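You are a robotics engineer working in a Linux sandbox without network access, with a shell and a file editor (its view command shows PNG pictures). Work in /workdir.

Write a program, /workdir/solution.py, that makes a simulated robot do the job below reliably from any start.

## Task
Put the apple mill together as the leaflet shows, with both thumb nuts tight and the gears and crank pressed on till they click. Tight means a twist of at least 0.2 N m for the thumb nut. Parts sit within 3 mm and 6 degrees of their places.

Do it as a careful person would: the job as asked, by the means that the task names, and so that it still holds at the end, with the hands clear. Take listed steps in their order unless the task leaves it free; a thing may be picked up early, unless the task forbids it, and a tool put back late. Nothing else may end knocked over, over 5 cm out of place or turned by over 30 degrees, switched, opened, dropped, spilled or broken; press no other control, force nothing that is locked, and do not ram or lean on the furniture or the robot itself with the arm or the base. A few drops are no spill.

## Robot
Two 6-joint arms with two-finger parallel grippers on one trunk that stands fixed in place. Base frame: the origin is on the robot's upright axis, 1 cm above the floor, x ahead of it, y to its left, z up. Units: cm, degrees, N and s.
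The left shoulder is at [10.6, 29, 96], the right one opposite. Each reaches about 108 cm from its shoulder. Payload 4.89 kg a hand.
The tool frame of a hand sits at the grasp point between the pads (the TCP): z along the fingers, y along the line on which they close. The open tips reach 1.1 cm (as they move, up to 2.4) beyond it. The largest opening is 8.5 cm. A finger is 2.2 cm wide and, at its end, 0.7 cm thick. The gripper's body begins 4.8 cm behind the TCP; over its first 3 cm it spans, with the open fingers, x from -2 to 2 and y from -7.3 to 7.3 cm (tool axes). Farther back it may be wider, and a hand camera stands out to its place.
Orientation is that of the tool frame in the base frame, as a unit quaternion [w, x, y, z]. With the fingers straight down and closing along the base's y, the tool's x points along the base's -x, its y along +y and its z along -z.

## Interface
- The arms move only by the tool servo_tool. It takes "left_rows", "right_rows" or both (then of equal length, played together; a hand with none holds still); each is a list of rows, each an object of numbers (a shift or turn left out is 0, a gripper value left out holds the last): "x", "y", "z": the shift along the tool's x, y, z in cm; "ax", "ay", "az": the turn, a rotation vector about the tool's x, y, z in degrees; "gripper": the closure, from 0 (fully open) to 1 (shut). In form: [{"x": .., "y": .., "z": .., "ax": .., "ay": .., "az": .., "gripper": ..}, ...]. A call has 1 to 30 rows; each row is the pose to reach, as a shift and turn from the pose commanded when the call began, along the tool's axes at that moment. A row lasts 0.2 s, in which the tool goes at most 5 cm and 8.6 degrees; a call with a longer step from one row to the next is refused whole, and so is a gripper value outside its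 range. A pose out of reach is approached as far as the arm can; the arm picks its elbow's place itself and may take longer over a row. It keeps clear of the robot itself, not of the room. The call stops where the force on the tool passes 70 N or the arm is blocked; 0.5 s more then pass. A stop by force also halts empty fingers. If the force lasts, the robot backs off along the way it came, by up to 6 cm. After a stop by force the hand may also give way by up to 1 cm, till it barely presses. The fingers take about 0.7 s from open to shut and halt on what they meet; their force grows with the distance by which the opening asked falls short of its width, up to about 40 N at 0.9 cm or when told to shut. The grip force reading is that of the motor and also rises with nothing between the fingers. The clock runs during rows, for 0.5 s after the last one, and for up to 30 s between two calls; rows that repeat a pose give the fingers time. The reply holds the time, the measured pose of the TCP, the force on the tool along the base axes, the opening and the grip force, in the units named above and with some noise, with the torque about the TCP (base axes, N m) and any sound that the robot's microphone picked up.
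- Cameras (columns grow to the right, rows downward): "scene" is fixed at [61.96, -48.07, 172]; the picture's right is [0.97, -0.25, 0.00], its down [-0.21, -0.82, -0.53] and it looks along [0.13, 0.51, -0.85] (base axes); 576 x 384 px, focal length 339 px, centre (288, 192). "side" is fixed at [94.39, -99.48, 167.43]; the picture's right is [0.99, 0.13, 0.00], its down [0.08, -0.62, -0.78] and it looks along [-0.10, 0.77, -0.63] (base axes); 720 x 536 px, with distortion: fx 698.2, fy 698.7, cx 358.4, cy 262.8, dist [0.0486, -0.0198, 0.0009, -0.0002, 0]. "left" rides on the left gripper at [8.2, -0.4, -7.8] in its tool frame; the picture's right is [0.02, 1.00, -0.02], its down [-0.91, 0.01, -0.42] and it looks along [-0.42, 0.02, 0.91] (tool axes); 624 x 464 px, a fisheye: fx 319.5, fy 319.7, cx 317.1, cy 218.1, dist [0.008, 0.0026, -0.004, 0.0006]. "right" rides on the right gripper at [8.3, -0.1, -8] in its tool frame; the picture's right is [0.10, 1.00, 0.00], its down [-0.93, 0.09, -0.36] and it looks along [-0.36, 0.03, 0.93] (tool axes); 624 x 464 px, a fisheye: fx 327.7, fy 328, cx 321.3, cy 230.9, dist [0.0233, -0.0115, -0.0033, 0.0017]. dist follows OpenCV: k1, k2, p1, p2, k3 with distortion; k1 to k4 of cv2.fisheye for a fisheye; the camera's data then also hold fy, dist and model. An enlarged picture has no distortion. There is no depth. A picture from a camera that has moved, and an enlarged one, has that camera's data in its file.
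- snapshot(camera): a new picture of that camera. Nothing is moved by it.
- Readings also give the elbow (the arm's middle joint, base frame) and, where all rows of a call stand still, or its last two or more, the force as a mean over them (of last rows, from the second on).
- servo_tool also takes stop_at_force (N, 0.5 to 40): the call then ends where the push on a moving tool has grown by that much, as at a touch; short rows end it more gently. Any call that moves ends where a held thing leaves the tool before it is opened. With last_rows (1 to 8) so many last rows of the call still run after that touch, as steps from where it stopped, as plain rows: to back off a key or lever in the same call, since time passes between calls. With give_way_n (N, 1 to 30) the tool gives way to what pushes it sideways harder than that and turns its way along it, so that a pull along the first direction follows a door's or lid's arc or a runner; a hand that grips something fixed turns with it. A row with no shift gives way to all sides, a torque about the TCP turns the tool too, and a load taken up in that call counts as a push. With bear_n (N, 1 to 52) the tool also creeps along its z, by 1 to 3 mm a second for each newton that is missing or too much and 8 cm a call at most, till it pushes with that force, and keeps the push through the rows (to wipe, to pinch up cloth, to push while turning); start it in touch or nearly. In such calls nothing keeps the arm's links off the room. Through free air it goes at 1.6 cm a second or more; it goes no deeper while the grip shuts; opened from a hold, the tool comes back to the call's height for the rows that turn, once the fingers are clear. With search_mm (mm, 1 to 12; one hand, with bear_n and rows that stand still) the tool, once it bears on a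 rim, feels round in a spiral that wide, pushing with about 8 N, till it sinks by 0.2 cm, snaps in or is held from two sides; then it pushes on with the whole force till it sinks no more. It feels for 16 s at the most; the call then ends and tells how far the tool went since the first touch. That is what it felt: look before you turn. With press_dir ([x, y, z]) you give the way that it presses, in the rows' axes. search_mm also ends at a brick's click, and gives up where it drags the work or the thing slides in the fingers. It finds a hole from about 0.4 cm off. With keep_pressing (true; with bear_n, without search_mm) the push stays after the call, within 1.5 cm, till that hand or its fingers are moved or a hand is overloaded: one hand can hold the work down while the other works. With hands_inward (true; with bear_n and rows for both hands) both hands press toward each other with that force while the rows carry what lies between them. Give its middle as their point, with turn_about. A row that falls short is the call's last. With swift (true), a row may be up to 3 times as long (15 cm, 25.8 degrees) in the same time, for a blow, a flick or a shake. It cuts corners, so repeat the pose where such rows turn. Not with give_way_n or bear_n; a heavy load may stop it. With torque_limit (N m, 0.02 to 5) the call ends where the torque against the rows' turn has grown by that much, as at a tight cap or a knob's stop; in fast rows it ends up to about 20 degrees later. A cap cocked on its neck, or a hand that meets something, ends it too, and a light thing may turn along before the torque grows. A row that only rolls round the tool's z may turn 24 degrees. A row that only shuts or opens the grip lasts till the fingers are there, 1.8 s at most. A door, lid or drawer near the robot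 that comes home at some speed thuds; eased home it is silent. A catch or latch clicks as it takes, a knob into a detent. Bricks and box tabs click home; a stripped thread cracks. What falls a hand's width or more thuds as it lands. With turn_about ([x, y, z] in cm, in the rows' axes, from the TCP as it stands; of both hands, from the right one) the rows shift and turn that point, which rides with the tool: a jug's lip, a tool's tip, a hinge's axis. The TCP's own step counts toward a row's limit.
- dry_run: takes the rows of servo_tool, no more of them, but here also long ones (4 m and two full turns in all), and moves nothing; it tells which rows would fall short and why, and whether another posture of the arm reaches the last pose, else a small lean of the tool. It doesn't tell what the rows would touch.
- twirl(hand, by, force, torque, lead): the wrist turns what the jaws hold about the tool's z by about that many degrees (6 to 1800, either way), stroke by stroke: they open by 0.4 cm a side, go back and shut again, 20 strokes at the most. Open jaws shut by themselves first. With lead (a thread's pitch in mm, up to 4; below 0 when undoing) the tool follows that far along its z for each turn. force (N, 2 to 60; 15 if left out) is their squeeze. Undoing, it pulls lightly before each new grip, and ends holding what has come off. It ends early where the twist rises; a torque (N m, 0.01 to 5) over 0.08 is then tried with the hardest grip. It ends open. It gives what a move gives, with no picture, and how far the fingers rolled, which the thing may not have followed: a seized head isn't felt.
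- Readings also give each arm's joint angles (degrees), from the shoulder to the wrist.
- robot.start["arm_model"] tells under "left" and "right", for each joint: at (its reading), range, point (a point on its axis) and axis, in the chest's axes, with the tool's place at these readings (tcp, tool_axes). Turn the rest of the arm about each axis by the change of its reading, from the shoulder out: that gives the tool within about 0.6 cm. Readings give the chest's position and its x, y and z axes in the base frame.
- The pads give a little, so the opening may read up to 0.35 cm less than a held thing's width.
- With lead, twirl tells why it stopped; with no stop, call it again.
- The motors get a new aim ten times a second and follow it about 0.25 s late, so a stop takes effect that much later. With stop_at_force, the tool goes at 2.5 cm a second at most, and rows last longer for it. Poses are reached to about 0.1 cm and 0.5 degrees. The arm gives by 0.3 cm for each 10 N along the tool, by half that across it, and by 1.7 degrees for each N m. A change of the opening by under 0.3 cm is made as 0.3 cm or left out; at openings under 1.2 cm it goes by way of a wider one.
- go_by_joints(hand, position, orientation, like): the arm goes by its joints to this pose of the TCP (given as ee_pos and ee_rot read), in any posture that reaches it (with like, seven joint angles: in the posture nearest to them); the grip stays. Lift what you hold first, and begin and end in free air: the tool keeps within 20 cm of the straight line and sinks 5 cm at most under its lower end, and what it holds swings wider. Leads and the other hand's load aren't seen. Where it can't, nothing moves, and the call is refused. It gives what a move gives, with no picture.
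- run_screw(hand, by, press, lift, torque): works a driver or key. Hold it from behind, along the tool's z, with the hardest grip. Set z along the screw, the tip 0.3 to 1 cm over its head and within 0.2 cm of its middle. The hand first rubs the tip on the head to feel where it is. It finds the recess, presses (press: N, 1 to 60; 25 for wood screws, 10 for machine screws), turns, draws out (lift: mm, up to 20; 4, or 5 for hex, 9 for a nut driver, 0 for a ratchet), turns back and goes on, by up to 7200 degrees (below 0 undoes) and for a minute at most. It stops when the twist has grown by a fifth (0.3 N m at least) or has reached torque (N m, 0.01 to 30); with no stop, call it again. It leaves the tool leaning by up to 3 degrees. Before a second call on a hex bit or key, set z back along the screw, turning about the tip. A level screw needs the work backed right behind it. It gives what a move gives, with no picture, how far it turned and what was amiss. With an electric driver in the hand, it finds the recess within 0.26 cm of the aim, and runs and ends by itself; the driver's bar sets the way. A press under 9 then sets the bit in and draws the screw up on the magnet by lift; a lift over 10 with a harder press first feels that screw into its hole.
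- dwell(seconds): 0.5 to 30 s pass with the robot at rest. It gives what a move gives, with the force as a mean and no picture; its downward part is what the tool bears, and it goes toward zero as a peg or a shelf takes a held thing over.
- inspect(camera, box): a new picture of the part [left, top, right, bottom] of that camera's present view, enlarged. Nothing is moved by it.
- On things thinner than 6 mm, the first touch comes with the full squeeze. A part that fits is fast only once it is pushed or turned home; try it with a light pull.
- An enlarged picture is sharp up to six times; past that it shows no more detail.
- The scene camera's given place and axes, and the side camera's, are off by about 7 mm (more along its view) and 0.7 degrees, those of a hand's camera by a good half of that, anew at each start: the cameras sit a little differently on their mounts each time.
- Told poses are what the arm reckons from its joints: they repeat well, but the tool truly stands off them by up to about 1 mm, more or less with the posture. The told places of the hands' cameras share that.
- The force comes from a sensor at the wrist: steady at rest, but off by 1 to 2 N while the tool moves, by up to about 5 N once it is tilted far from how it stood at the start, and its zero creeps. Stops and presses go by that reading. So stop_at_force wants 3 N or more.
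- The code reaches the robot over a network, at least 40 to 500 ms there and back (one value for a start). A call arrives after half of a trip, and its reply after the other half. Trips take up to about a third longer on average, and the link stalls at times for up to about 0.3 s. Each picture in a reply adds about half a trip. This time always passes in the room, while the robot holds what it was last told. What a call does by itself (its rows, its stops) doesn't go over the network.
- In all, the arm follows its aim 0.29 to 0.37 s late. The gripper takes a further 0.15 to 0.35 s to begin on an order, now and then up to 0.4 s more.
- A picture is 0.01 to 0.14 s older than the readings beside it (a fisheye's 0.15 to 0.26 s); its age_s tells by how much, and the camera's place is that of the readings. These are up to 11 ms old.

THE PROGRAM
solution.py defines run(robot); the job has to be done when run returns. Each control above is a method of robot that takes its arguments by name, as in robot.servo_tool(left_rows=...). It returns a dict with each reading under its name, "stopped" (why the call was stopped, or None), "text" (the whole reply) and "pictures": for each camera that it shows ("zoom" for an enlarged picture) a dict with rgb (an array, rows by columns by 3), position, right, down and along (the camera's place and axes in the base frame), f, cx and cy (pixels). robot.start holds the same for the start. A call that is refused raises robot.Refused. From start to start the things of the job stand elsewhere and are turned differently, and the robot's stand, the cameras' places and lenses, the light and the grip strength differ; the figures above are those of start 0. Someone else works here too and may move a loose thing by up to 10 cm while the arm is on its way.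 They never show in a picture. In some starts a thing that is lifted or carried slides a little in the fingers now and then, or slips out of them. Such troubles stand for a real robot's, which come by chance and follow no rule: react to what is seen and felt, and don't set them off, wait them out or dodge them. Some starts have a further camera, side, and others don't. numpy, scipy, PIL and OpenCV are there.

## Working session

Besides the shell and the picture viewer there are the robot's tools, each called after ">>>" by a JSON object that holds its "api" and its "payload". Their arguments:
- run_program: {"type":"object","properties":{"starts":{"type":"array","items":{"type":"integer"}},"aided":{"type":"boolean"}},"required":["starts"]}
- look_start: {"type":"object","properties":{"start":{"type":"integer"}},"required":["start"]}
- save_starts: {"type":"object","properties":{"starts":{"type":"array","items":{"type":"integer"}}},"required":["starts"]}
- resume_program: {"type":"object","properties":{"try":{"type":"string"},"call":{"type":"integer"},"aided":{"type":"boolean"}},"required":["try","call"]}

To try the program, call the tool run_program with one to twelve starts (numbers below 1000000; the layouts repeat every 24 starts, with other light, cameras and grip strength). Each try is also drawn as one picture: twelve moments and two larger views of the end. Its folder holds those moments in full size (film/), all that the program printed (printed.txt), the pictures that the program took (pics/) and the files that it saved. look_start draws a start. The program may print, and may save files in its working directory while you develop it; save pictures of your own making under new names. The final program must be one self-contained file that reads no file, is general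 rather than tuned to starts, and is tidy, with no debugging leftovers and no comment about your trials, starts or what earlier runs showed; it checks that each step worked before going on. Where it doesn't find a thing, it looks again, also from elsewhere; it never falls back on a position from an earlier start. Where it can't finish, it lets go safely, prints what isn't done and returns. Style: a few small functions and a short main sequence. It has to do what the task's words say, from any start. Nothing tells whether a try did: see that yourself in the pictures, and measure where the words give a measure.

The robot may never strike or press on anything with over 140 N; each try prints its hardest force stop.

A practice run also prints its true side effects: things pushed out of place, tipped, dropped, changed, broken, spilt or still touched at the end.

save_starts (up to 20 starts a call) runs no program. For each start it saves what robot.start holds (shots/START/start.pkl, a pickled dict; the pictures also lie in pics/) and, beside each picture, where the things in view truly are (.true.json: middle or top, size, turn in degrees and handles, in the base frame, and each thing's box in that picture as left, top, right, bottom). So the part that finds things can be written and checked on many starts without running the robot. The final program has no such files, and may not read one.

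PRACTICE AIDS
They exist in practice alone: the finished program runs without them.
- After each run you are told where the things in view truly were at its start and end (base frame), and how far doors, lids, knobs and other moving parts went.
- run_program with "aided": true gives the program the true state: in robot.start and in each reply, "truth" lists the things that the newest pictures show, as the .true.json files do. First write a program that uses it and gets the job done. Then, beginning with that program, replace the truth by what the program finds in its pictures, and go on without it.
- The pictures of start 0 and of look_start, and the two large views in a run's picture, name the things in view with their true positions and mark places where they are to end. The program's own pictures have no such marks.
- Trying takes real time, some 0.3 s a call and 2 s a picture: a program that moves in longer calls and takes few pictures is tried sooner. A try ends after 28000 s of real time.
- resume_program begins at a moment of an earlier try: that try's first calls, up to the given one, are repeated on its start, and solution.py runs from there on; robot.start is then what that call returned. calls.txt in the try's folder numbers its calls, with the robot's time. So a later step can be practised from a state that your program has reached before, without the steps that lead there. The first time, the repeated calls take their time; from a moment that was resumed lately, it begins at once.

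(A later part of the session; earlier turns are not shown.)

View /tmp/m.png

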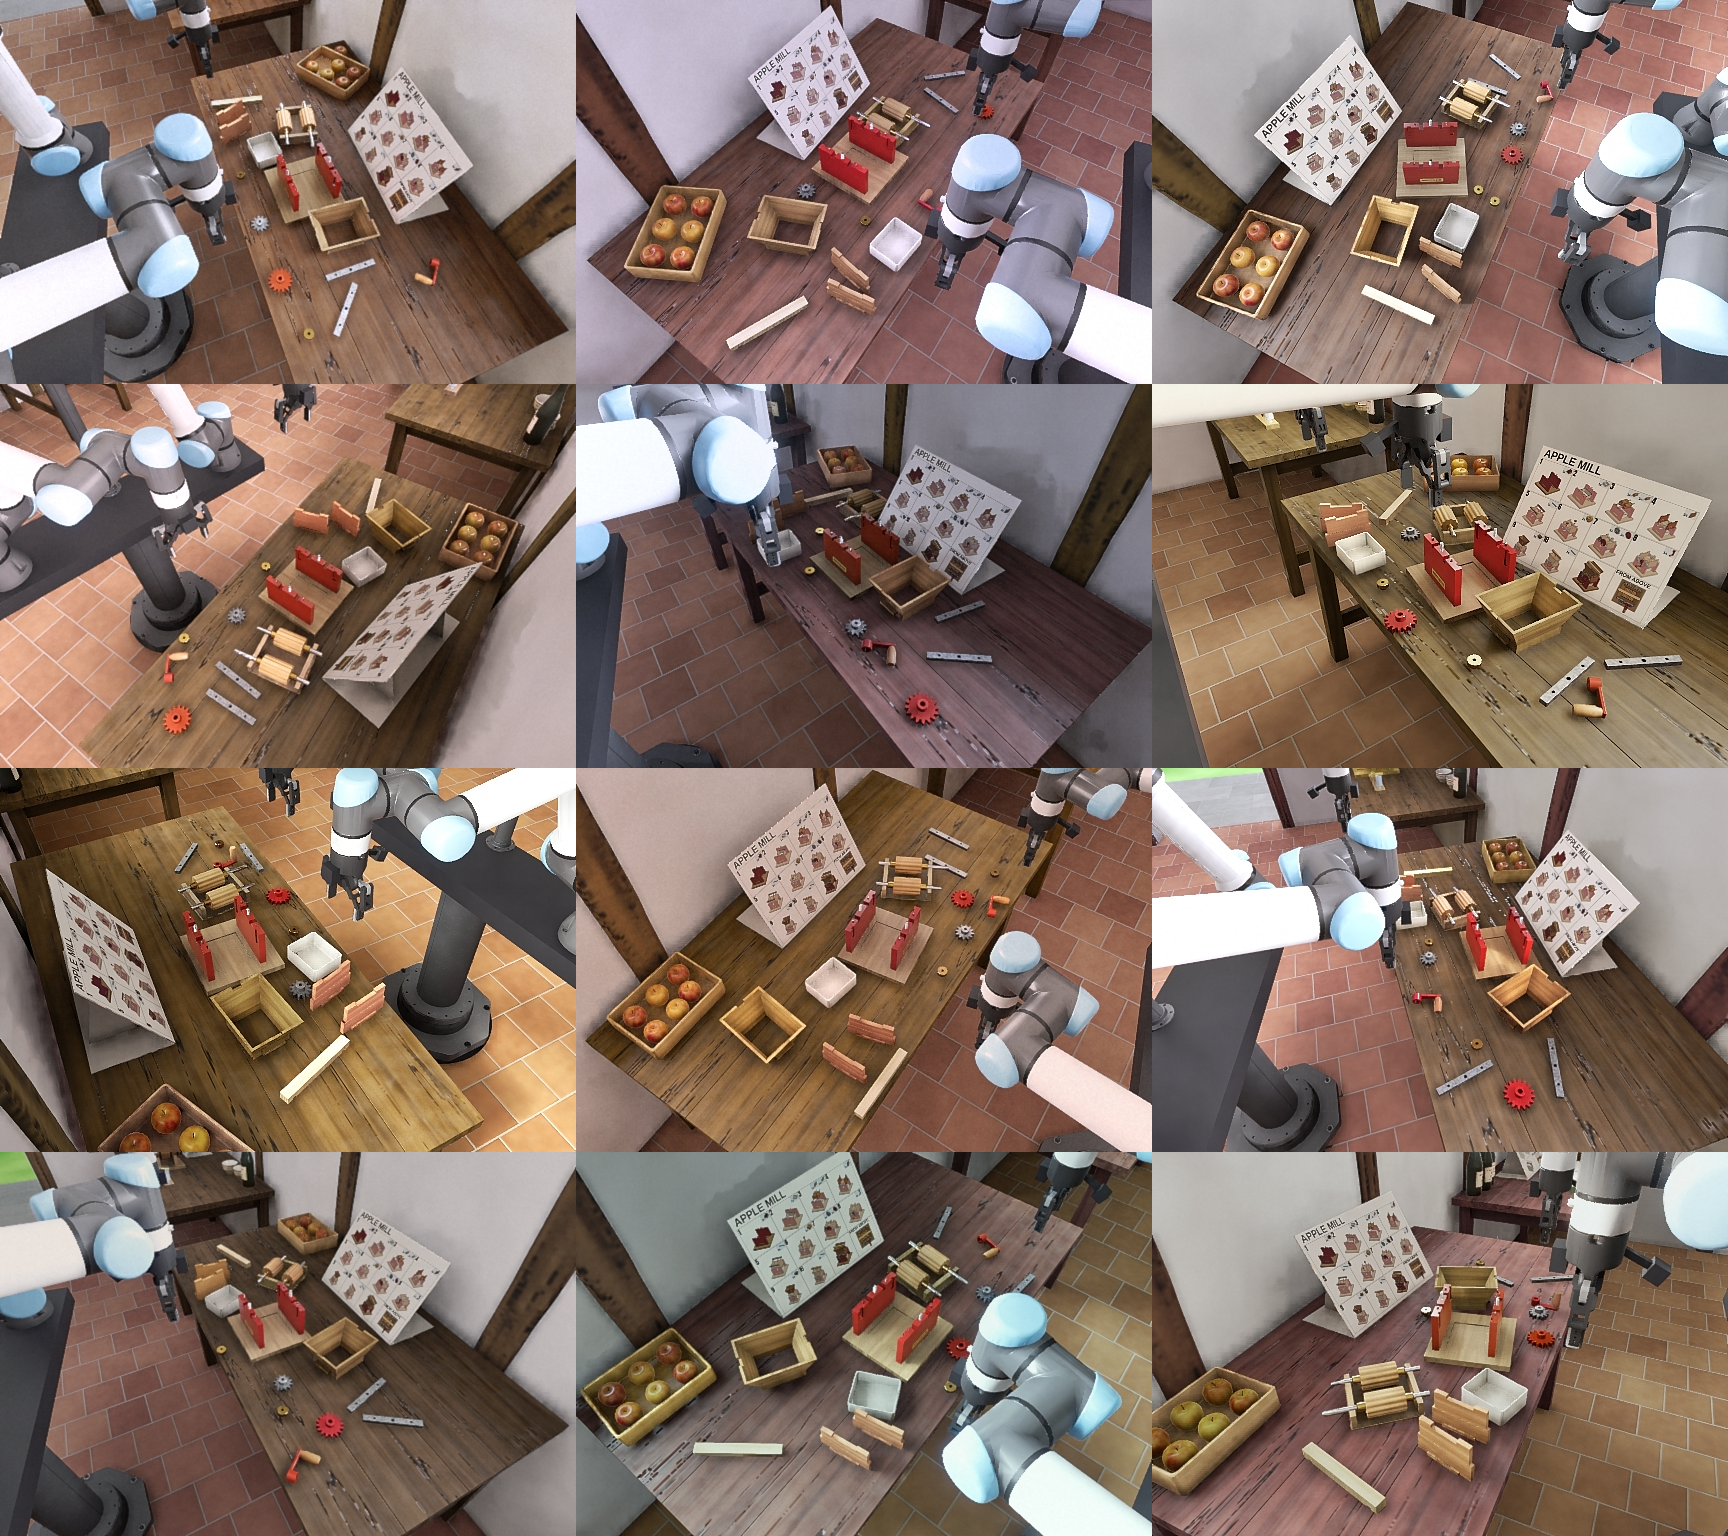

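```bash
cd /workdir; ls -R runs/002_start0 | head -60; cat runs/002_start0/calls.txt; for s in 0 1 2 3 4 5 6 7 8 9 10 11; do ls shots/$s/pics/*side.png; done; python3 - <<'E'
import json
for s in range(12):
    T={}
    for c in ['scene','side','left','right']:
        try: d=json.load(open(f'shots/{s}/pics/000_{c}.true.json'))
        except: continue
        for t in d['things']: T[(t['name'],tuple(t['centre']))]=t
    print(s)
    for k in sorted(T):
        t=T[k]; print('  ',t['name'],t['centre'],t['size'],t['yaw'],t['tilt'],t['foot_top_z'],{a:b for a,b in t.items() if a not in('name','centre','size','yaw','tilt','foot_top_z','box')})
E
```

```text
runs/002_start0:
calls.txt
film
film.png
pics
printed.txt
solution.py

runs/002_start0/film:
00_0s.png
01_0s.png
02_0s.png
03_0s.png
04_0s.png
05_0s.png
06_4s.png
07_4s.png
08_4s.png
09_4s.png
10_4s.png
11_4s.png

runs/002_start0/pics:
000_left.json
000_left.png
000_right.json
000_right.png
000_scene.json
000_scene.png
000_side.json
000_side.png
001_zoom.json
001_zoom.png
002_zoom.json
002_zoom.png
003_zoom.json
003_zoom.png
004_zoom.json
004_zoom.png
005_zoom.json
005_zoom.png
006_zoom.json
006_zoom.png
007_zoom.json
007_zoom.png
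008_zoom.json
008_zoom.png
1 0.2 s inspect
2 0.7 s inspect
3 1.2 s inspect
4 1.8 s inspect
5 2.3 s inspect
6 2.8 s inspect
7 3.3 s inspect
8 3.8 s inspect
shots/0/pics/000_side.png
shots/1/pics/000_side.png
shots/2/pics/000_side.png
shots/3/pics/000_side.png
shots/4/pics/000_side.png
shots/5/pics/000_side.png
shots/6/pics/000_side.png
shots/7/pics/000_side.png
shots/8/pics/000_side.png
shots/9/pics/000_side.png
shots/10/pics/000_side.png
shots/11/pics/000_side.png
0
   bearing bar [82.4, -30.9, 73.6] [15.6, 1.7, 1.2] -130.0 0 [73.0, 74.2] {}
   bearing bar [87.6, -20.6, 73.6] [15.6, 1.7, 1.2] 5.0 0 [73.0, 74.2] {}
   crank [109.3, -26.4, 74.2] [2.6, 8.6, 5.7] -127.0 90 [72.8, 75.7] {}
   finger guard [67.0, 57.9, 74.1] [20.4, 2.4, 2.2] 174.0 0 [73.0, 75.2] {}
   hopper [88.5, -8.5, 77.3] [18.0, 13.6, 8.5] -179.0 0 [73.0, 81.5] {}
   large gear [66.5, -18.3, 74.4] [7.3, 7.3, 2.8] 68.0 0 [73.0, 75.8] {}
   long roller [91.0, 36.8, 77.0] [5.3, 5.3, 22.8] -7.0 90 [73.9, 80.1] {}
   mill frame [82.0, 11.0, 80.1] [22.0, 21.5, 14.3] -84.0 0 [73.0, 87.3] {}
   pulp dish [72.5, 29.6, 75.3] [11.5, 9.5, 4.5] 100.0 0 [73.0, 77.5] {}
   roller rest [86.9, 39.0, 75.1] [14.0, 16.0, 4.2] -7.0 0 [73.0, 77.2] {}
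   scraper board [63.4, 48.4, 77.4] [1.8, 13.2, 8.7] -61.0 0 [73.0, 81.7] {}
   scraper board [63.9, 40.7, 77.4] [1.8, 13.2, 8.7] -68.0 0 [73.0, 81.7] {}
   short roller [82.2, 39.0, 77.0] [5.3, 5.3, 20.5] -7.0 90 [73.9, 80.1] {}
   small gear [64.6, 1.3, 74.4] [5.7, 5.7, 2.8] 30.0 0 [73.0, 75.8] {}
   thumb nut [61.9, 21.4, 74.0] [2.9, 2.9, 2.0] -86.0 0 [73.0, 75.0] {}
   thumb nut [70.4, -34.7, 74.0] [2.9, 2.9, 2.0] 68.0 0 [73.0, 75.0] {}
1
   bearing bar [77.8, -56.5, 74.5] [15.6, 1.7, 1.2] -29.0 0 [73.9, 75.1] {}
   bearing bar [80.0, -70.1, 74.5] [15.6, 1.7, 1.2] -146.0 0 [73.9, 75.1] {}
   crank [67.8, -13.4, 75.1] [2.6, 8.6, 5.7] -17.0 90 [73.6, 76.5] {}
   finger guard [95.4, 35.2, 75.0] [20.4, 2.4, 2.2] 54.0 0 [73.9, 76.1] {}
   hopper [101.4, 11.3, 78.1] [18.0, 13.6, 8.5] 11.0 0 [73.9, 82.4] {}
   large gear [62.7, -56.7, 75.3] [7.3, 7.3, 2.8] 27.0 0 [73.9, 76.7] {}
   long roller [88.2, -42.6, 77.8] [5.3, 5.3, 22.8] -105.0 90 [74.7, 81.0] {}
   mill frame [93.2, -19.0, 81.0] [22.0, 21.5, 14.3] -14.0 0 [73.9, 88.1] {}
   pulp dish [73.7, 4.2, 76.1] [11.5, 9.5, 4.5] -108.0 0 [73.9, 78.4] {}
   roller rest [91.0, -38.8, 76.0] [14.0, 16.0, 4.2] -105.0 0 [73.9, 78.1] {}
   scraper board [78.7, 23.0, 78.2] [1.8, 13.2, 8.7] -94.0 0 [73.9, 82.6] {}
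   scraper board [81.7, 16.7, 78.2] [1.8, 13.2, 8.7] -112.0 0 [73.9, 82.6] {}
   short roller [91.7, -34.2, 77.8] [5.3, 5.3, 20.5] -105.0 90 [74.7, 81.0] {}
   small gear [104.4, -3.5, 75.3] [5.7, 5.7, 2.8] 62.0 0 [73.9, 76.7] {}
   thumb nut [59.4, -37.8, 74.9] [2.9, 2.9, 2.0] 129.0 0 [73.9, 75.9] {}
   thumb nut [84.1, 0.0, 74.9] [2.9, 2.9, 2.0] 69.0 0 [73.9, 75.9] {}
2
   bearing bar [71.2, -59.4, 74.7] [15.6, 1.7, 1.2] -37.0 0 [74.1, 75.3] {}
   bearing bar [75.9, -47.8, 74.7] [15.6, 1.7, 1.2] -13.0 0 [74.1, 75.3] {}
   crank [56.0, -49.8, 75.3] [2.6, 8.6, 5.7] 115.0 90 [73.9, 76.8] {}
   finger guard [84.7, 34.6, 75.2] [20.4, 2.4, 2.2] 171.0 0 [74.1, 76.3] {}
   hopper [92.8, 17.3, 78.4] [18.0, 13.6, 8.5] 89.0 0 [74.1, 82.6] {}
   large gear [62.5, -20.1, 75.5] [7.3, 7.3, 2.8] 61.0 0 [74.1, 76.9] {}
   long roller [77.1, -40.8, 78.1] [5.3, 5.3, 22.8] -108.0 90 [75.0, 81.2] {}
   mill frame [86.9, -9.2, 81.2] [22.0, 21.5, 14.3] -165.0 0 [74.1, 88.4] {}
   pulp dish [74.4, 9.9, 76.4] [11.5, 9.5, 4.5] -102.0 0 [74.1, 78.6] {}
   roller rest [80.0, -37.1, 76.2] [14.0, 16.0, 4.2] -108.0 0 [74.1, 78.3] {}
   scraper board [74.7, 27.2, 78.5] [1.8, 13.2, 8.7] -117.0 0 [74.1, 82.8] {}
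   scraper board [76.9, 18.9, 78.5] [1.8, 13.2, 8.7] -101.0 0 [74.1, 82.8] {}
   short roller [80.9, -32.6, 78.1] [5.3, 5.3, 20.5] -108.0 90 [75.0, 81.2] {}
   small gear [62.0, -30.9, 75.5] [5.7, 5.7, 2.8] -94.0 0 [74.1, 76.9] {}
   thumb nut [65.0, -1.7, 75.1] [2.9, 2.9, 2.0] 87.0 0 [74.1, 76.1] {}
   thumb nut [70.6, -4.3, 75.1] [2.9, 2.9, 2.0] 171.0 0 [74.1, 76.1] {}
3
   bearing bar [80.7, -7.3, 73.7] [15.6, 1.7, 1.2] 11.0 0 [73.1, 74.3] {}
   bearing bar [85.3, -13.2, 73.7] [15.6, 1.7, 1.2] 17.0 0 [73.1, 74.3] {}
   crank [66.3, -18.0, 74.3] [2.6, 8.6, 5.7] 144.0 90 [72.9, 75.8] {}
   finger guard [57.8, 75.5, 74.2] [20.4, 2.4, 2.2] 121.0 0 [73.1, 75.3] {}
   hopper [75.7, 65.7, 77.4] [18.0, 13.6, 8.5] 174.0 0 [73.1, 81.6] {}
   large gear [78.8, -25.5, 74.5] [7.3, 7.3, 2.8] -175.0 0 [73.1, 75.9] {}
   long roller [85.0, 1.3, 77.1] [5.3, 5.3, 22.8] -67.0 90 [74.0, 80.2] {}
   mill frame [72.5, 26.3, 80.3] [22.0, 21.5, 14.3] -170.0 0 [73.1, 87.4] {}
   pulp dish [78.3, 46.9, 75.4] [11.5, 9.5, 4.5] 82.0 0 [73.1, 77.6] {}
   roller rest [84.8, 6.0, 75.2] [14.0, 16.0, 4.2] -67.0 0 [73.1, 77.3] {}
   scraper board [52.9, 46.8, 77.5] [1.8, 13.2, 8.7] -61.0 0 [73.1, 81.8] {}
   scraper board [60.4, 56.5, 77.5] [1.8, 13.2, 8.7] -89.0 0 [73.1, 81.8] {}
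   short roller [82.5, 10.0, 77.1] [5.3, 5.3, 20.5] -67.0 90 [74.0, 80.2] {}
   small gear [64.4, 4.7, 74.5] [5.7, 5.7, 2.8] 107.0 0 [73.1, 75.9] {}
   thumb nut [56.0, 23.1, 74.1] [2.9, 2.9, 2.0] 127.0 0 [73.1, 75.1] {}
   thumb nut [60.5, -11.7, 74.1] [2.9, 2.9, 2.0] 161.0 0 [73.1, 75.1] {}
4
   bearing bar [93.3, -22.6, 74.0] [15.6, 1.7, 1.2] 153.0 0 [73.4, 74.6] {}
   bearing bar [102.2, -10.0, 74.0] [15.6, 1.7, 1.2] 2.0 0 [73.4, 74.6] {}
   crank [75.5, -14.4, 74.6] [2.6, 8.6, 5.7] -28.0 90 [73.2, 76.1] {}
   finger guard [87.3, 60.2, 74.5] [20.4, 2.4, 2.2] 6.0 0 [73.4, 75.6] {}
   hopper [90.6, -0.4, 77.7] [18.0, 13.6, 8.5] 14.0 0 [73.4, 81.9] {}
   large gear [78.5, -30.8, 74.8] [7.3, 7.3, 2.8] -159.0 0 [73.4, 76.2] {}
   long roller [97.3, 41.3, 77.4] [5.3, 5.3, 22.8] -76.0 90 [74.3, 80.5] {}
   mill frame [83.2, 18.6, 80.6] [22.0, 21.5, 14.3] -75.0 0 [73.4, 87.7] {}
   pulp dish [62.3, 34.6, 75.7] [11.5, 9.5, 4.5] 9.0 0 [73.4, 77.9] {}
   scraper board [60.6, 44.7, 77.8] [1.8, 13.2, 8.7] -70.0 0 [73.4, 82.1] {}
   scraper board [70.7, 54.5, 77.8] [1.8, 13.2, 8.7] -77.0 0 [73.4, 82.1] {}
   short roller [96.2, 50.3, 77.4] [5.3, 5.3, 20.5] -76.0 90 [74.3, 80.5] {}
   small gear [73.4, -4.7, 74.8] [5.7, 5.7, 2.8] 139.0 0 [73.4, 76.2] {}
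   thumb nut [68.3, 20.4, 74.4] [2.9, 2.9, 2.0] -102.0 0 [73.4, 75.4] {}
   thumb nut [77.3, 39.0, 74.4] [2.9, 2.9, 2.0] 156.0 0 [73.4, 75.4] {}
5
   bearing bar [78.0, -40.5, 74.0] [15.6, 1.7, 1.2] 8.0 0 [73.4, 74.6] {}
   bearing bar [94.1, -45.8, 74.0] [15.6, 1.7, 1.2] -29.0 0 [73.4, 74.6] {}
   crank [77.6, -45.4, 74.6] [2.6, 8.6, 5.7] -131.0 90 [73.2, 76.1] {}
   finger guard [85.2, 39.3, 74.5] [20.4, 2.4, 2.2] -144.0 0 [73.4, 75.6] {}
   hopper [81.2, -24.6, 77.7] [18.0, 13.6, 8.5] -4.0 0 [73.4, 81.9] {}
   large gear [59.6, -7.6, 74.8] [7.3, 7.3, 2.8] -126.0 0 [73.4, 76.2] {}
   long roller [91.3, 21.1, 77.4] [5.3, 5.3, 22.8] 159.0 90 [74.3, 80.5] {}
   mill frame [79.4, -4.3, 80.5] [22.0, 21.5, 14.3] -98.0 0 [73.4, 87.7] {}
   pulp dish [63.4, 20.1, 75.7] [11.5, 9.5, 4.5] -90.0 0 [73.4, 77.9] {}
   scraper board [64.9, 30.6, 77.8] [1.8, 13.2, 8.7] -96.0 0 [73.4, 82.1] {}
   scraper board [66.3, 37.2, 77.8] [1.8, 13.2, 8.7] -121.0 0 [73.4, 82.1] {}
   short roller [99.3, 16.8, 77.4] [5.3, 5.3, 20.5] 159.0 90 [74.3, 80.5] {}
   small gear [80.4, 22.6, 74.8] [5.7, 5.7, 2.8] -12.0 0 [73.4, 76.2] {}
   thumb nut [62.4, 5.8, 74.4] [2.9, 2.9, 2.0] 107.0 0 [73.4, 75.4] {}
   thumb nut [65.5, -27.0, 74.4] [2.9, 2.9, 2.0] -62.0 0 [73.4, 75.4] {}
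6
   bearing bar [55.7, -44.8, 73.8] [15.6, 1.7, 1.2] -97.0 0 [73.2, 74.4] {}
   bearing bar [73.4, -56.4, 73.8] [15.6, 1.7, 1.2] 42.0 0 [73.2, 74.4] {}
   crank [64.5, -46.2, 76.1] [2.6, 8.6, 5.7] -85.0 0 [73.2, 78.9] {}
   finger guard [84.2, 31.2, 74.3] [20.4, 2.4, 2.2] -167.0 0 [73.2, 75.4] {}
   hopper [89.6, 14.9, 77.5] [18.0, 13.6, 8.5] 92.0 0 [73.2, 81.7] {}
   large gear [59.1, -23.3, 74.6] [7.3, 7.3, 2.8] -43.0 0 [73.2, 76.0] {}
   long roller [72.8, -37.9, 77.2] [5.3, 5.3, 22.8] -91.0 90 [74.1, 80.3] {}
   mill frame [82.3, -10.7, 80.4] [22.0, 21.5, 14.3] -98.0 0 [73.2, 87.5] {}
   pulp dish [65.5, 4.1, 75.5] [11.5, 9.5, 4.5] -85.0 0 [73.2, 77.7] {}
   roller rest [74.6, -33.5, 75.3] [14.0, 16.0, 4.2] -91.0 0 [73.2, 77.4] {}
   scraper board [66.7, 25.8, 77.6] [1.8, 13.2, 8.7] -85.0 0 [73.2, 81.9] {}
   scraper board [68.9, 15.8, 77.6] [1.8, 13.2, 8.7] -80.0 0 [73.2, 81.9] {}
   short roller [74.2, -28.9, 77.2] [5.3, 5.3, 20.5] -91.0 90 [74.1, 80.3] {}
   small gear [74.3, 10.5, 74.6] [5.7, 5.7, 2.8] 106.0 0 [73.2, 76.0] {}
   thumb nut [61.2, -56.4, 74.2] [2.9, 2.9, 2.0] -67.0 0 [73.2, 75.2] {}
   thumb nut [63.9, -7.7, 74.2] [2.9, 2.9, 2.0] 38.0 0 [73.2, 75.2] {}
7
   bearing bar [82.2, -63.7, 75.5] [15.6, 1.7, 1.2] 166.0 0 [74.9, 76.1] {}
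   bearing bar [85.0, -76.7, 75.5] [15.6, 1.7, 1.2] -15.0 0 [74.9, 76.1] {}
   crank [61.6, -52.5, 76.1] [2.6, 8.6, 5.7] -83.0 90 [74.7, 77.5] {}
   finger guard [75.3, 14.6, 76.0] [20.4, 2.4, 2.2] 77.0 0 [74.9, 77.1] {}
   hopper [108.3, 13.8, 79.1] [18.0, 13.6, 8.5] -20.0 0 [74.9, 83.4] {}
   large gear [73.0, -51.9, 76.3] [7.3, 7.3, 2.8] 54.0 0 [74.9, 77.7] {}
   long roller [91.4, -57.0, 78.9] [5.3, 5.3, 22.8] -74.0 90 [75.8, 82.0] {}
   mill frame [89.4, -26.5, 82.0] [22.0, 21.5, 14.3] -94.0 0 [74.9, 89.2] {}
   pulp dish [98.8, -7.2, 77.1] [11.5, 9.5, 4.5] 69.0 0 [74.9, 79.4] {}
   roller rest [91.8, -52.3, 77.0] [14.0, 16.0, 4.2] -74.0 0 [74.9, 79.1] {}
   scraper board [82.5, 3.3, 79.2] [1.8, 13.2, 8.7] -88.0 0 [74.9, 83.6] {}
   scraper board [85.5, 14.5, 79.2] [1.8, 13.2, 8.7] -102.0 0 [74.9, 83.6] {}
   short roller [90.0, -48.0, 78.9] [5.3, 5.3, 20.5] -74.0 90 [75.8, 82.0] {}
   small gear [68.8, -39.1, 76.3] [5.7, 5.7, 2.8] -22.0 0 [74.9, 77.7] {}
   thumb nut [66.2, -66.0, 75.9] [2.9, 2.9, 2.0] -172.0 0 [74.9, 76.9] {}
   thumb nut [70.9, -22.8, 75.9] [2.9, 2.9, 2.0] 41.0 0 [74.9, 76.9] {}
8
   bearing bar [71.4, -22.2, 74.8] [15.6, 1.7, 1.2] -157.0 0 [74.2, 75.4] {}
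   bearing bar [94.3, -21.6, 74.8] [15.6, 1.7, 1.2] -99.0 0 [74.2, 75.4] {}
   crank [63.6, 0.7, 75.4] [2.6, 8.6, 5.7] -6.0 90 [73.9, 76.8] {}
   finger guard [69.0, 68.5, 75.3] [20.4, 2.4, 2.2] -176.0 0 [74.2, 76.4] {}
   hopper [91.2, -4.0, 78.4] [18.0, 13.6, 8.5] 31.0 0 [74.2, 82.7] {}
   large gear [83.5, -27.7, 75.6] [7.3, 7.3, 2.8] -106.0 0 [74.2, 77.0] {}
   long roller [71.9, 42.1, 78.1] [5.3, 5.3, 22.8] -163.0 90 [75.0, 81.3] {}
   mill frame [88.8, 19.9, 81.3] [22.0, 21.5, 14.3] 96.0 0 [74.2, 88.4] {}
   pulp dish [59.9, 40.0, 76.4] [11.5, 9.5, 4.5] -173.0 0 [74.2, 78.7] {}
   scraper board [56.8, 57.3, 78.5] [1.8, 13.2, 8.7] -101.0 0 [74.2, 82.9] {}
   scraper board [58.8, 49.5, 78.5] [1.8, 13.2, 8.7] -98.0 0 [74.2, 82.9] {}
   short roller [80.9, 43.6, 78.1] [5.3, 5.3, 20.5] -163.0 90 [75.0, 81.3] {}
   small gear [65.6, 18.8, 75.6] [5.7, 5.7, 2.8] 32.0 0 [74.2, 77.0] {}
   thumb nut [66.1, 26.0, 75.2] [2.9, 2.9, 2.0] 162.0 0 [74.2, 76.2] {}
   thumb nut [75.7, -13.9, 75.2] [2.9, 2.9, 2.0] -157.0 0 [74.2, 76.2] {}
9
   bearing bar [101.6, -18.8, 75.3] [15.6, 1.7, 1.2] 25.0 0 [74.7, 75.9] {}
   bearing bar [104.2, -28.6, 75.3] [15.6, 1.7, 1.2] 156.0 0 [74.7, 75.9] {}
   crank [77.3, -34.0, 75.9] [2.6, 8.6, 5.7] 49.0 90 [74.5, 77.4] {}
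   finger guard [79.5, 65.6, 75.8] [20.4, 2.4, 2.2] -62.0 0 [74.7, 76.9] {}
   hopper [99.3, -3.7, 79.0] [18.0, 13.6, 8.5] 22.0 0 [74.7, 83.2] {}
   large gear [87.7, -24.9, 76.1] [7.3, 7.3, 2.8] 9.0 0 [74.7, 77.5] {}
   long roller [97.2, 39.1, 78.7] [5.3, 5.3, 22.8] -47.0 90 [75.6, 81.8] {}
   mill frame [82.0, 15.7, 81.8] [22.0, 21.5, 14.3] -81.0 0 [74.7, 89.0] {}
   pulp dish [70.6, 33.5, 77.0] [11.5, 9.5, 4.5] -151.0 0 [74.7, 79.2] {}
   scraper board [66.8, 42.2, 79.1] [1.8, 13.2, 8.7] -65.0 0 [74.7, 83.4] {}
   scraper board [68.7, 50.5, 79.1] [1.8, 13.2, 8.7] -86.0 0 [74.7, 83.4] {}
   short roller [91.9, 46.4, 78.7] [5.3, 5.3, 20.5] -47.0 90 [75.6, 81.8] {}
   small gear [79.9, -8.0, 76.1] [5.7, 5.7, 2.8] -57.0 0 [74.7, 77.5] {}
   thumb nut [65.1, 10.1, 75.7] [2.9, 2.9, 2.0] -35.0 0 [74.7, 76.7] {}
   thumb nut [77.0, -17.3, 75.7] [2.9, 2.9, 2.0] 73.0 0 [74.7, 76.7] {}
10
   bearing bar [64.2, -41.8, 75.5] [15.6, 1.7, 1.2] -97.0 0 [74.9, 76.1] {}
   bearing bar [96.7, -53.5, 75.5] [15.6, 1.7, 1.2] -76.0 0 [74.9, 76.1] {}
   crank [80.4, -51.3, 76.1] [2.6, 8.6, 5.7] 162.0 90 [74.7, 77.6] {}
   finger guard [94.6, 41.2, 76.0] [20.4, 2.4, 2.2] 36.0 0 [74.9, 77.1] {}
   hopper [102.9, 18.9, 79.2] [18.0, 13.6, 8.5] 60.0 0 [74.9, 83.4] {}
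   large gear [67.4, -13.9, 76.3] [7.3, 7.3, 2.8] -98.0 0 [74.9, 77.7] {}
   long roller [87.5, -34.4, 78.9] [5.3, 5.3, 22.8] -100.0 90 [75.8, 82.0] {}
   mill frame [83.5, -8.4, 82.0] [22.0, 21.5, 14.3] -92.0 0 [74.9, 89.2] {}
   pulp dish [77.2, 11.5, 77.2] [11.5, 9.5, 4.5] 23.0 0 [74.9, 79.4] {}
   roller rest [89.9, -30.3, 77.0] [14.0, 16.0, 4.2] -100.0 0 [74.9, 79.1] {}
   scraper board [70.9, 18.7, 79.3] [1.8, 13.2, 8.7] -82.0 0 [74.9, 83.6] {}
   scraper board [74.2, 26.9, 79.3] [1.8, 13.2, 8.7] -84.0 0 [74.9, 83.6] {}
   short roller [90.2, -25.7, 78.9] [5.3, 5.3, 20.5] -100.0 90 [75.8, 82.0] {}
   small gear [71.1, -34.8, 76.3] [5.7, 5.7, 2.8] -93.0 0 [74.9, 77.7] {}
   thumb nut [63.5, -2.1, 75.9] [2.9, 2.9, 2.0] -32.0 0 [74.9, 76.9] {}
   thumb nut [64.6, -28.2, 75.9] [2.9, 2.9, 2.0] 122.0 0 [74.9, 76.9] {}
11
   bearing bar [66.1, -50.8, 73.7] [15.6, 1.7, 1.2] -152.0 0 [73.1, 74.3] {}
   bearing bar [85.0, -44.8, 73.7] [15.6, 1.7, 1.2] -23.0 0 [73.1, 74.3] {}
   crank [65.7, -32.9, 75.9] [2.6, 8.6, 5.7] -97.0 0 [73.1, 78.8] {}
   finger guard [89.0, 42.3, 74.2] [20.4, 2.4, 2.2] -17.0 0 [73.1, 75.3] {}
   hopper [89.0, -27.8, 77.3] [18.0, 13.6, 8.5] -162.0 0 [73.1, 81.6] {}
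   large gear [63.4, -15.0, 74.5] [7.3, 7.3, 2.8] -28.0 0 [73.1, 75.9] {}
   long roller [90.4, 25.4, 77.0] [5.3, 5.3, 22.8] 127.0 90 [73.9, 80.2] {}
   mill frame [80.3, -8.4, 80.2] [22.0, 21.5, 14.3] -81.0 0 [73.1, 87.3] {}
   pulp dish [68.5, 12.5, 75.3] [11.5, 9.5, 4.5] -21.0 0 [73.1, 77.6] {}
   scraper board [72.6, 22.9, 77.4] [1.8, 13.2, 8.7] -100.0 0 [73.1, 81.8] {}
   scraper board [72.6, 31.6, 77.4] [1.8, 13.2, 8.7] -109.0 0 [73.1, 81.8] {}
   short roller [95.0, 17.6, 77.0] [5.3, 5.3, 20.5] 127.0 90 [73.9, 80.2] {}
   small gear [66.5, -27.4, 74.5] [5.7, 5.7, 2.8] 4.0 0 [73.1, 75.9] {}
   thumb nut [91.8, -51.9, 74.1] [2.9, 2.9, 2.0] 79.0 0 [73.1, 75.1] {}
   thumb nut [97.1, -16.0, 74.1] [2.9, 2.9, 2.0] -19.0 0 [73.1, 75.1] {}
```

View /workdir/runs/002_start0/film.png

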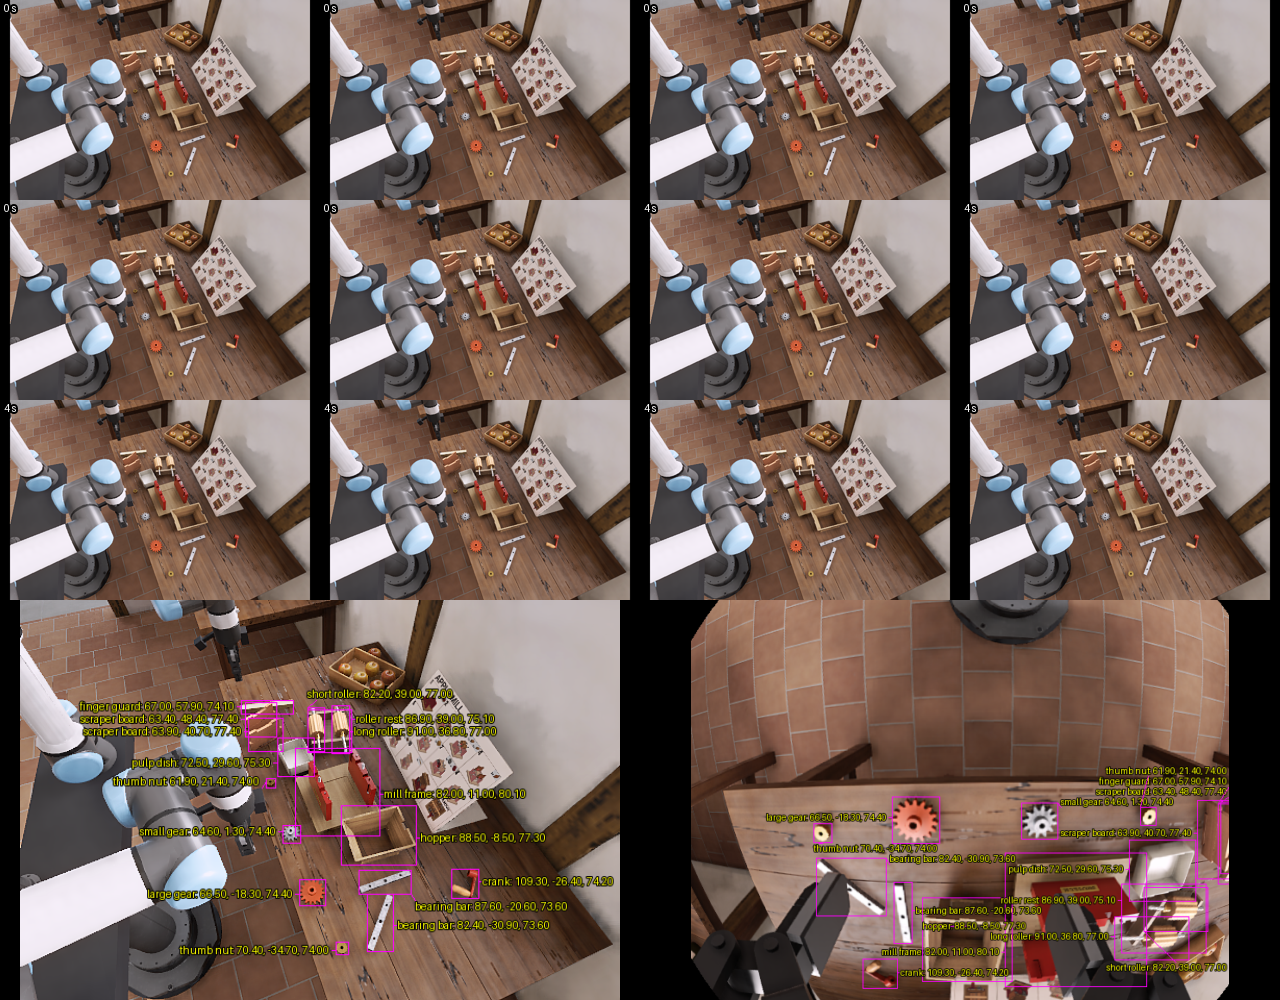

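```bash
cd /workdir; cat > solution.py <<'E'
def run(robot):
    for i,(c,b) in enumerate([("scene",[350,55,570,250]),("scene",[365,60,465,130]),("scene",[455,85,560,155]),("scene",[355,105,455,172]),("scene",[440,130,540,200]),("scene",[350,140,450,210]),("scene",[430,170,530,240])]):
        r=robot.inspect(camera=c,box=b)
E
```

```text
(no output)
```

>>> {"api": "run_program", "payload": {"starts": [5], "aided": true}}

```text
start 5: the program ran to its end; ended at 5 s after 7 calls; force stops 0; side effects: none; picture: runs/003_start5/film.png
truly, at the start (base frame, cm): mill frame middle [79.4, -4.3, 80.5], turned -98.0 degrees; pulp dish middle [63.4, 20.1, 75.7], turned -90.0 degrees; long roller middle [91.3, 21.1, 77.4], turned 159.0 degrees; short roller middle [99.3, 16.8, 77.4], turned 159.0 degrees; scraper board middle [64.9, 30.6, 77.8], turned -96.0 degrees; bearing bar middle [94.1, -45.8, 74.0], turned -29.0 degrees; scraper board middle [66.3, 37.2, 77.8], turned -121.0 degrees; bearing bar middle [78.0, -40.5, 74.0], turned 8.0 degrees; hopper middle [81.2, -24.6, 77.7], turned -4.0 degrees; finger guard middle [85.2, 39.3, 74.5], turned -144.0 degrees; large gear middle [59.6, -7.6, 74.8], turned -126.0 degrees; small gear middle [80.4, 22.6, 74.8], turned -12.0 degrees; crank middle [77.6, -45.4, 74.6], turned -131.0 degrees; thumb nut middle [65.5, -27.0, 74.4], turned -62.0 degrees; thumb nut middle [62.4, 5.8, 74.4], turned 107.0 degrees
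truly, at the end (base frame, cm): mill frame middle [79.4, -4.3, 80.5], turned -98.0 degrees; pulp dish middle [63.4, 20.1, 75.7], turned -90.0 degrees; long roller middle [91.3, 21.1, 77.4], turned 159.0 degrees; short roller middle [99.3, 16.8, 77.4], turned 159.0 degrees; scraper board middle [64.9, 30.6, 77.8], turned -96.0 degrees; bearing bar middle [94.1, -45.8, 74.0], turned -29.0 degrees; scraper board middle [66.3, 37.2, 77.8], turned -121.0 degrees; bearing bar middle [78.0, -40.5, 74.0], turned 8.0 degrees; hopper middle [81.2, -24.6, 77.7], turned -4.0 degrees; finger guard middle [85.2, 39.3, 74.5], turned -144.0 degrees; large gear middle [59.6, -7.6, 74.8], turned -126.0 degrees; small gear middle [80.4, 22.6, 74.8], turned -12.0 degrees; crank middle [77.6, -45.4, 74.6], turned -131.0 degrees; thumb nut middle [65.5, -27.0, 74.4], turned -62.0 degrees; thumb nut middle [62.4, 5.8, 74.4], turned 107.0 degrees
```

```bash
cd /workdir; cat > mont.py <<'E'
import sys
from PIL import Image
def mont(files,out,cols=2,scale=1):
    ims=[Image.open(f).convert('RGB') for f in files]
    w=max(i.width for i in ims);h=max(i.height for i in ims)
    W=Image.new('RGB',(w*cols,h*((len(ims)+cols-1)//cols)))
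    for k,i in enumerate(ims): W.paste(i,(w*(k%cols),h*(k//cols)))
    if scale!=1: W=W.resize((int(W.width*scale),int(W.height*scale)),Image.LANCZOS)
    W.save(out)
if __name__=='__main__':
    mont(sys.argv[4:],sys.argv[1],int(sys.argv[2]),float(sys.argv[3]))
E
python3 mont.py /tmp/m.png 2 1.3 runs/003*/pics/00[2-7]_zoom.png
```

```text
(no output)
```

View /tmp/m.png

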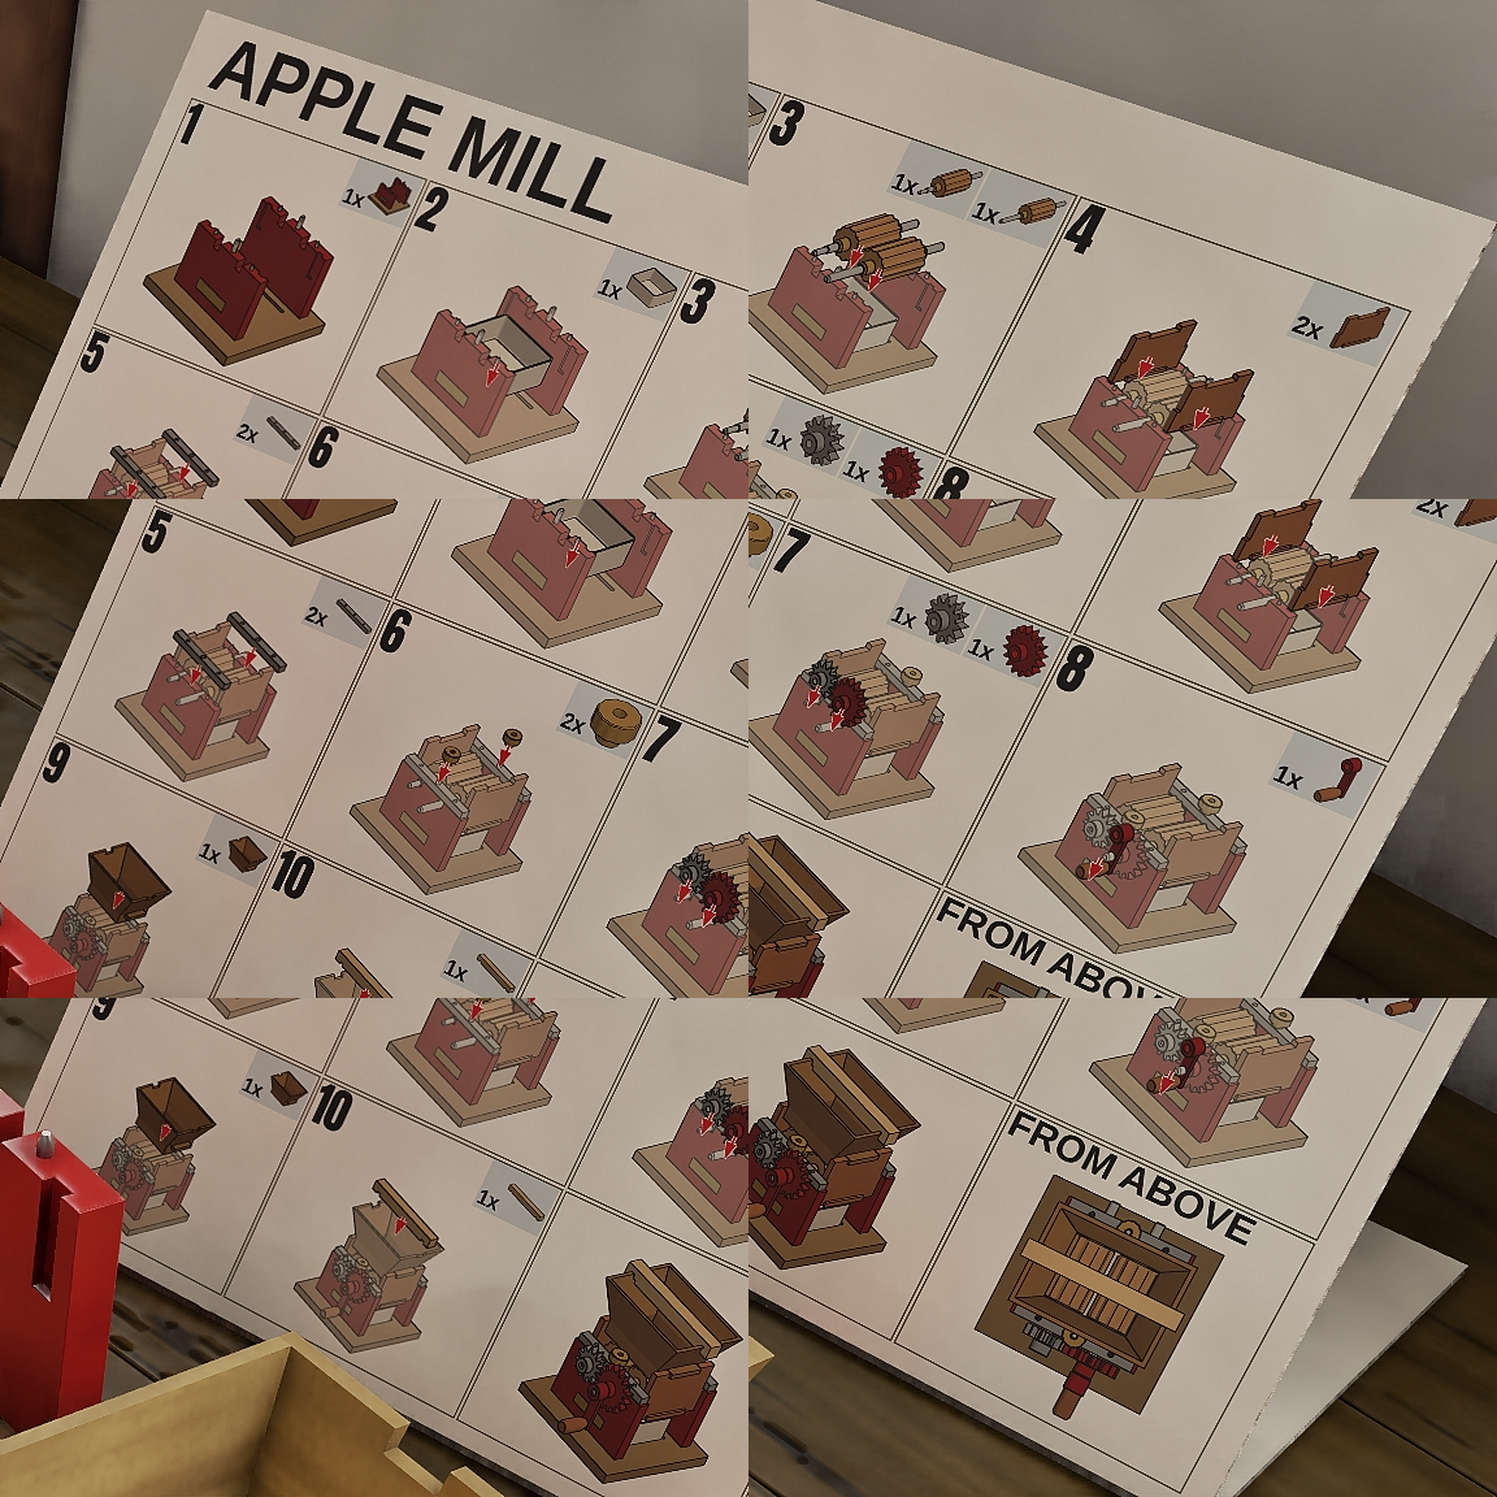

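```bash
mkdir -p /workdir/dev; cd /workdir; cat > dev/x_lib.py <<'E'
import numpy as np, time, pickle, math
from scipy.spatial.transform import Rotation as Rot
def pose(R=np.eye(3),p=(0,0,0)):
    T=np.eye(4);T[:3,:3]=R;T[:3,3]=p;return T
def rot(ax,deg): return pose(Rot.from_euler(ax,deg,degrees=True).as_matrix())
def shift(x=0,y=0,z=0): return pose(p=(x,y,z))
inv=np.linalg.inv
DOWN=rot('y',180)
def tcp(r,h):
    w,x,y,z=r[h+'_ee_rot'];return pose(Rot.from_quat([x,y,z,w]).as_matrix(),r[h+'_ee_pos'])
class X:
    def __init__(s,robot):
        s.robot=robot;s.r=robot.start;s.cmd={h:tcp(s.r,h) for h in('left','right')}
        s.cam={}
        for h in('left','right'):
            if h in s.r.get('pictures',{}): p=s.r['pictures'][h]
            else: p=robot.snapshot(camera=h)['pictures'][h]
            s.cam[h]=inv(s.cmd[h])@pose(np.array([p['right'],p['down'],p['along']]).T,p['position'])
        s.log=[]
    def move(s,h,T,step=4.5,turn=8,grip=None,hold=0,**kw):
        while True:
            D=inv(s.cmd[h])@T;rv=Rot.from_matrix(D[:3,:3]).as_rotvec(degrees=True);d=D[:3,3]
            n=max(1,int(np.ceil(max(np.linalg.norm(d)/step,np.linalg.norm(rv)/turn))))
            rows=[dict(zip(('x','y','z','ax','ay','az'),map(float,np.r_[d,rv]*k/n))) for k in range(1,min(n,30-hold)+1)]
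            f=len(rows)/n
            rows+= [dict(rows[-1]) for _ in range(hold)]
            if grip is not None:
                for r in rows:r['gripper']=grip
            t=time.time()
            s.r=s.robot.servo_tool(**{h+'_rows':rows},**kw)
            s.cmd[h]=s.cmd[h]@pose(Rot.from_rotvec(rv*f,degrees=True).as_matrix(),d*f)
            M=tcp(s.r,h);E=inv(s.cmd[h])@M
            print('move',h,len(rows),'err',E[:3,3].round(2),Rot.from_matrix(E[:3,:3]).as_rotvec(degrees=True).round(2),'F',s.r[h+'_contact_force'],'w',s.r[h+'_gripper_width'],s.r['stopped'],list(s.r.get('pictures',{})),round(time.time()-t,1))
            if s.r['stopped'] or np.linalg.norm(E[:3,3])>1: s.cmd[h]=M;print(s.r['text']);return s.r
            if f>=1: return s.r
    def campose(s,h,eye,at,up):
        eye=np.array(eye,float);z=np.array(at,float)-eye;z/=np.linalg.norm(z)
        x=np.cross(z,up);x/=np.linalg.norm(x);y=np.cross(z,x)
        return pose(np.array([x,y,z]).T,eye)@inv(s.cam[h])
    def shot(s,h,box=None,tag=''):
        t=time.time()
        r=s.robot.snapshot(camera=h) if box is None else s.robot.inspect(camera=h,box=[int(b) for b in box])
        p=list(r['pictures'].values())[0]
        s.log.append(dict(tag=tag,hand=h,pic=dict(p),tcp=s.cmd[h].copy() if h in s.cmd else None,meas=tcp(s.r,h) if h in s.cmd else None,truth=r.get('truth')))
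        print('shot',len(s.log),tag,h,p['rgb'].shape,p['f'],round(time.time()-t,1),[k for k in r if k not in('pictures',)][:30])
        return p
    def save(s): pickle.dump(s.log,open('log.pkl','wb'))
E
cat dev/x_lib.py > solution.py; cat >> solution.py <<'E'
def run(robot):
    x=X(robot)
    print(robot.start['truth'])
    h='right'
    x.move(h,x.campose(h,(78,11,125),(82,11,80),(-1,0,0)))
    print(x.r['text'])
    x.shot(h,tag='top')
    x.shot(h,(212,150,430,312),tag='topzoom')
    x.move(h,x.campose(h,(77,11,112),(77,11,80),(-1,0,0)))
    x.shot(h,tag='top')
    x.shot(h,(180,130,460,330),tag='topzoom')
    x.save()
E
```

```text
(no output)
```

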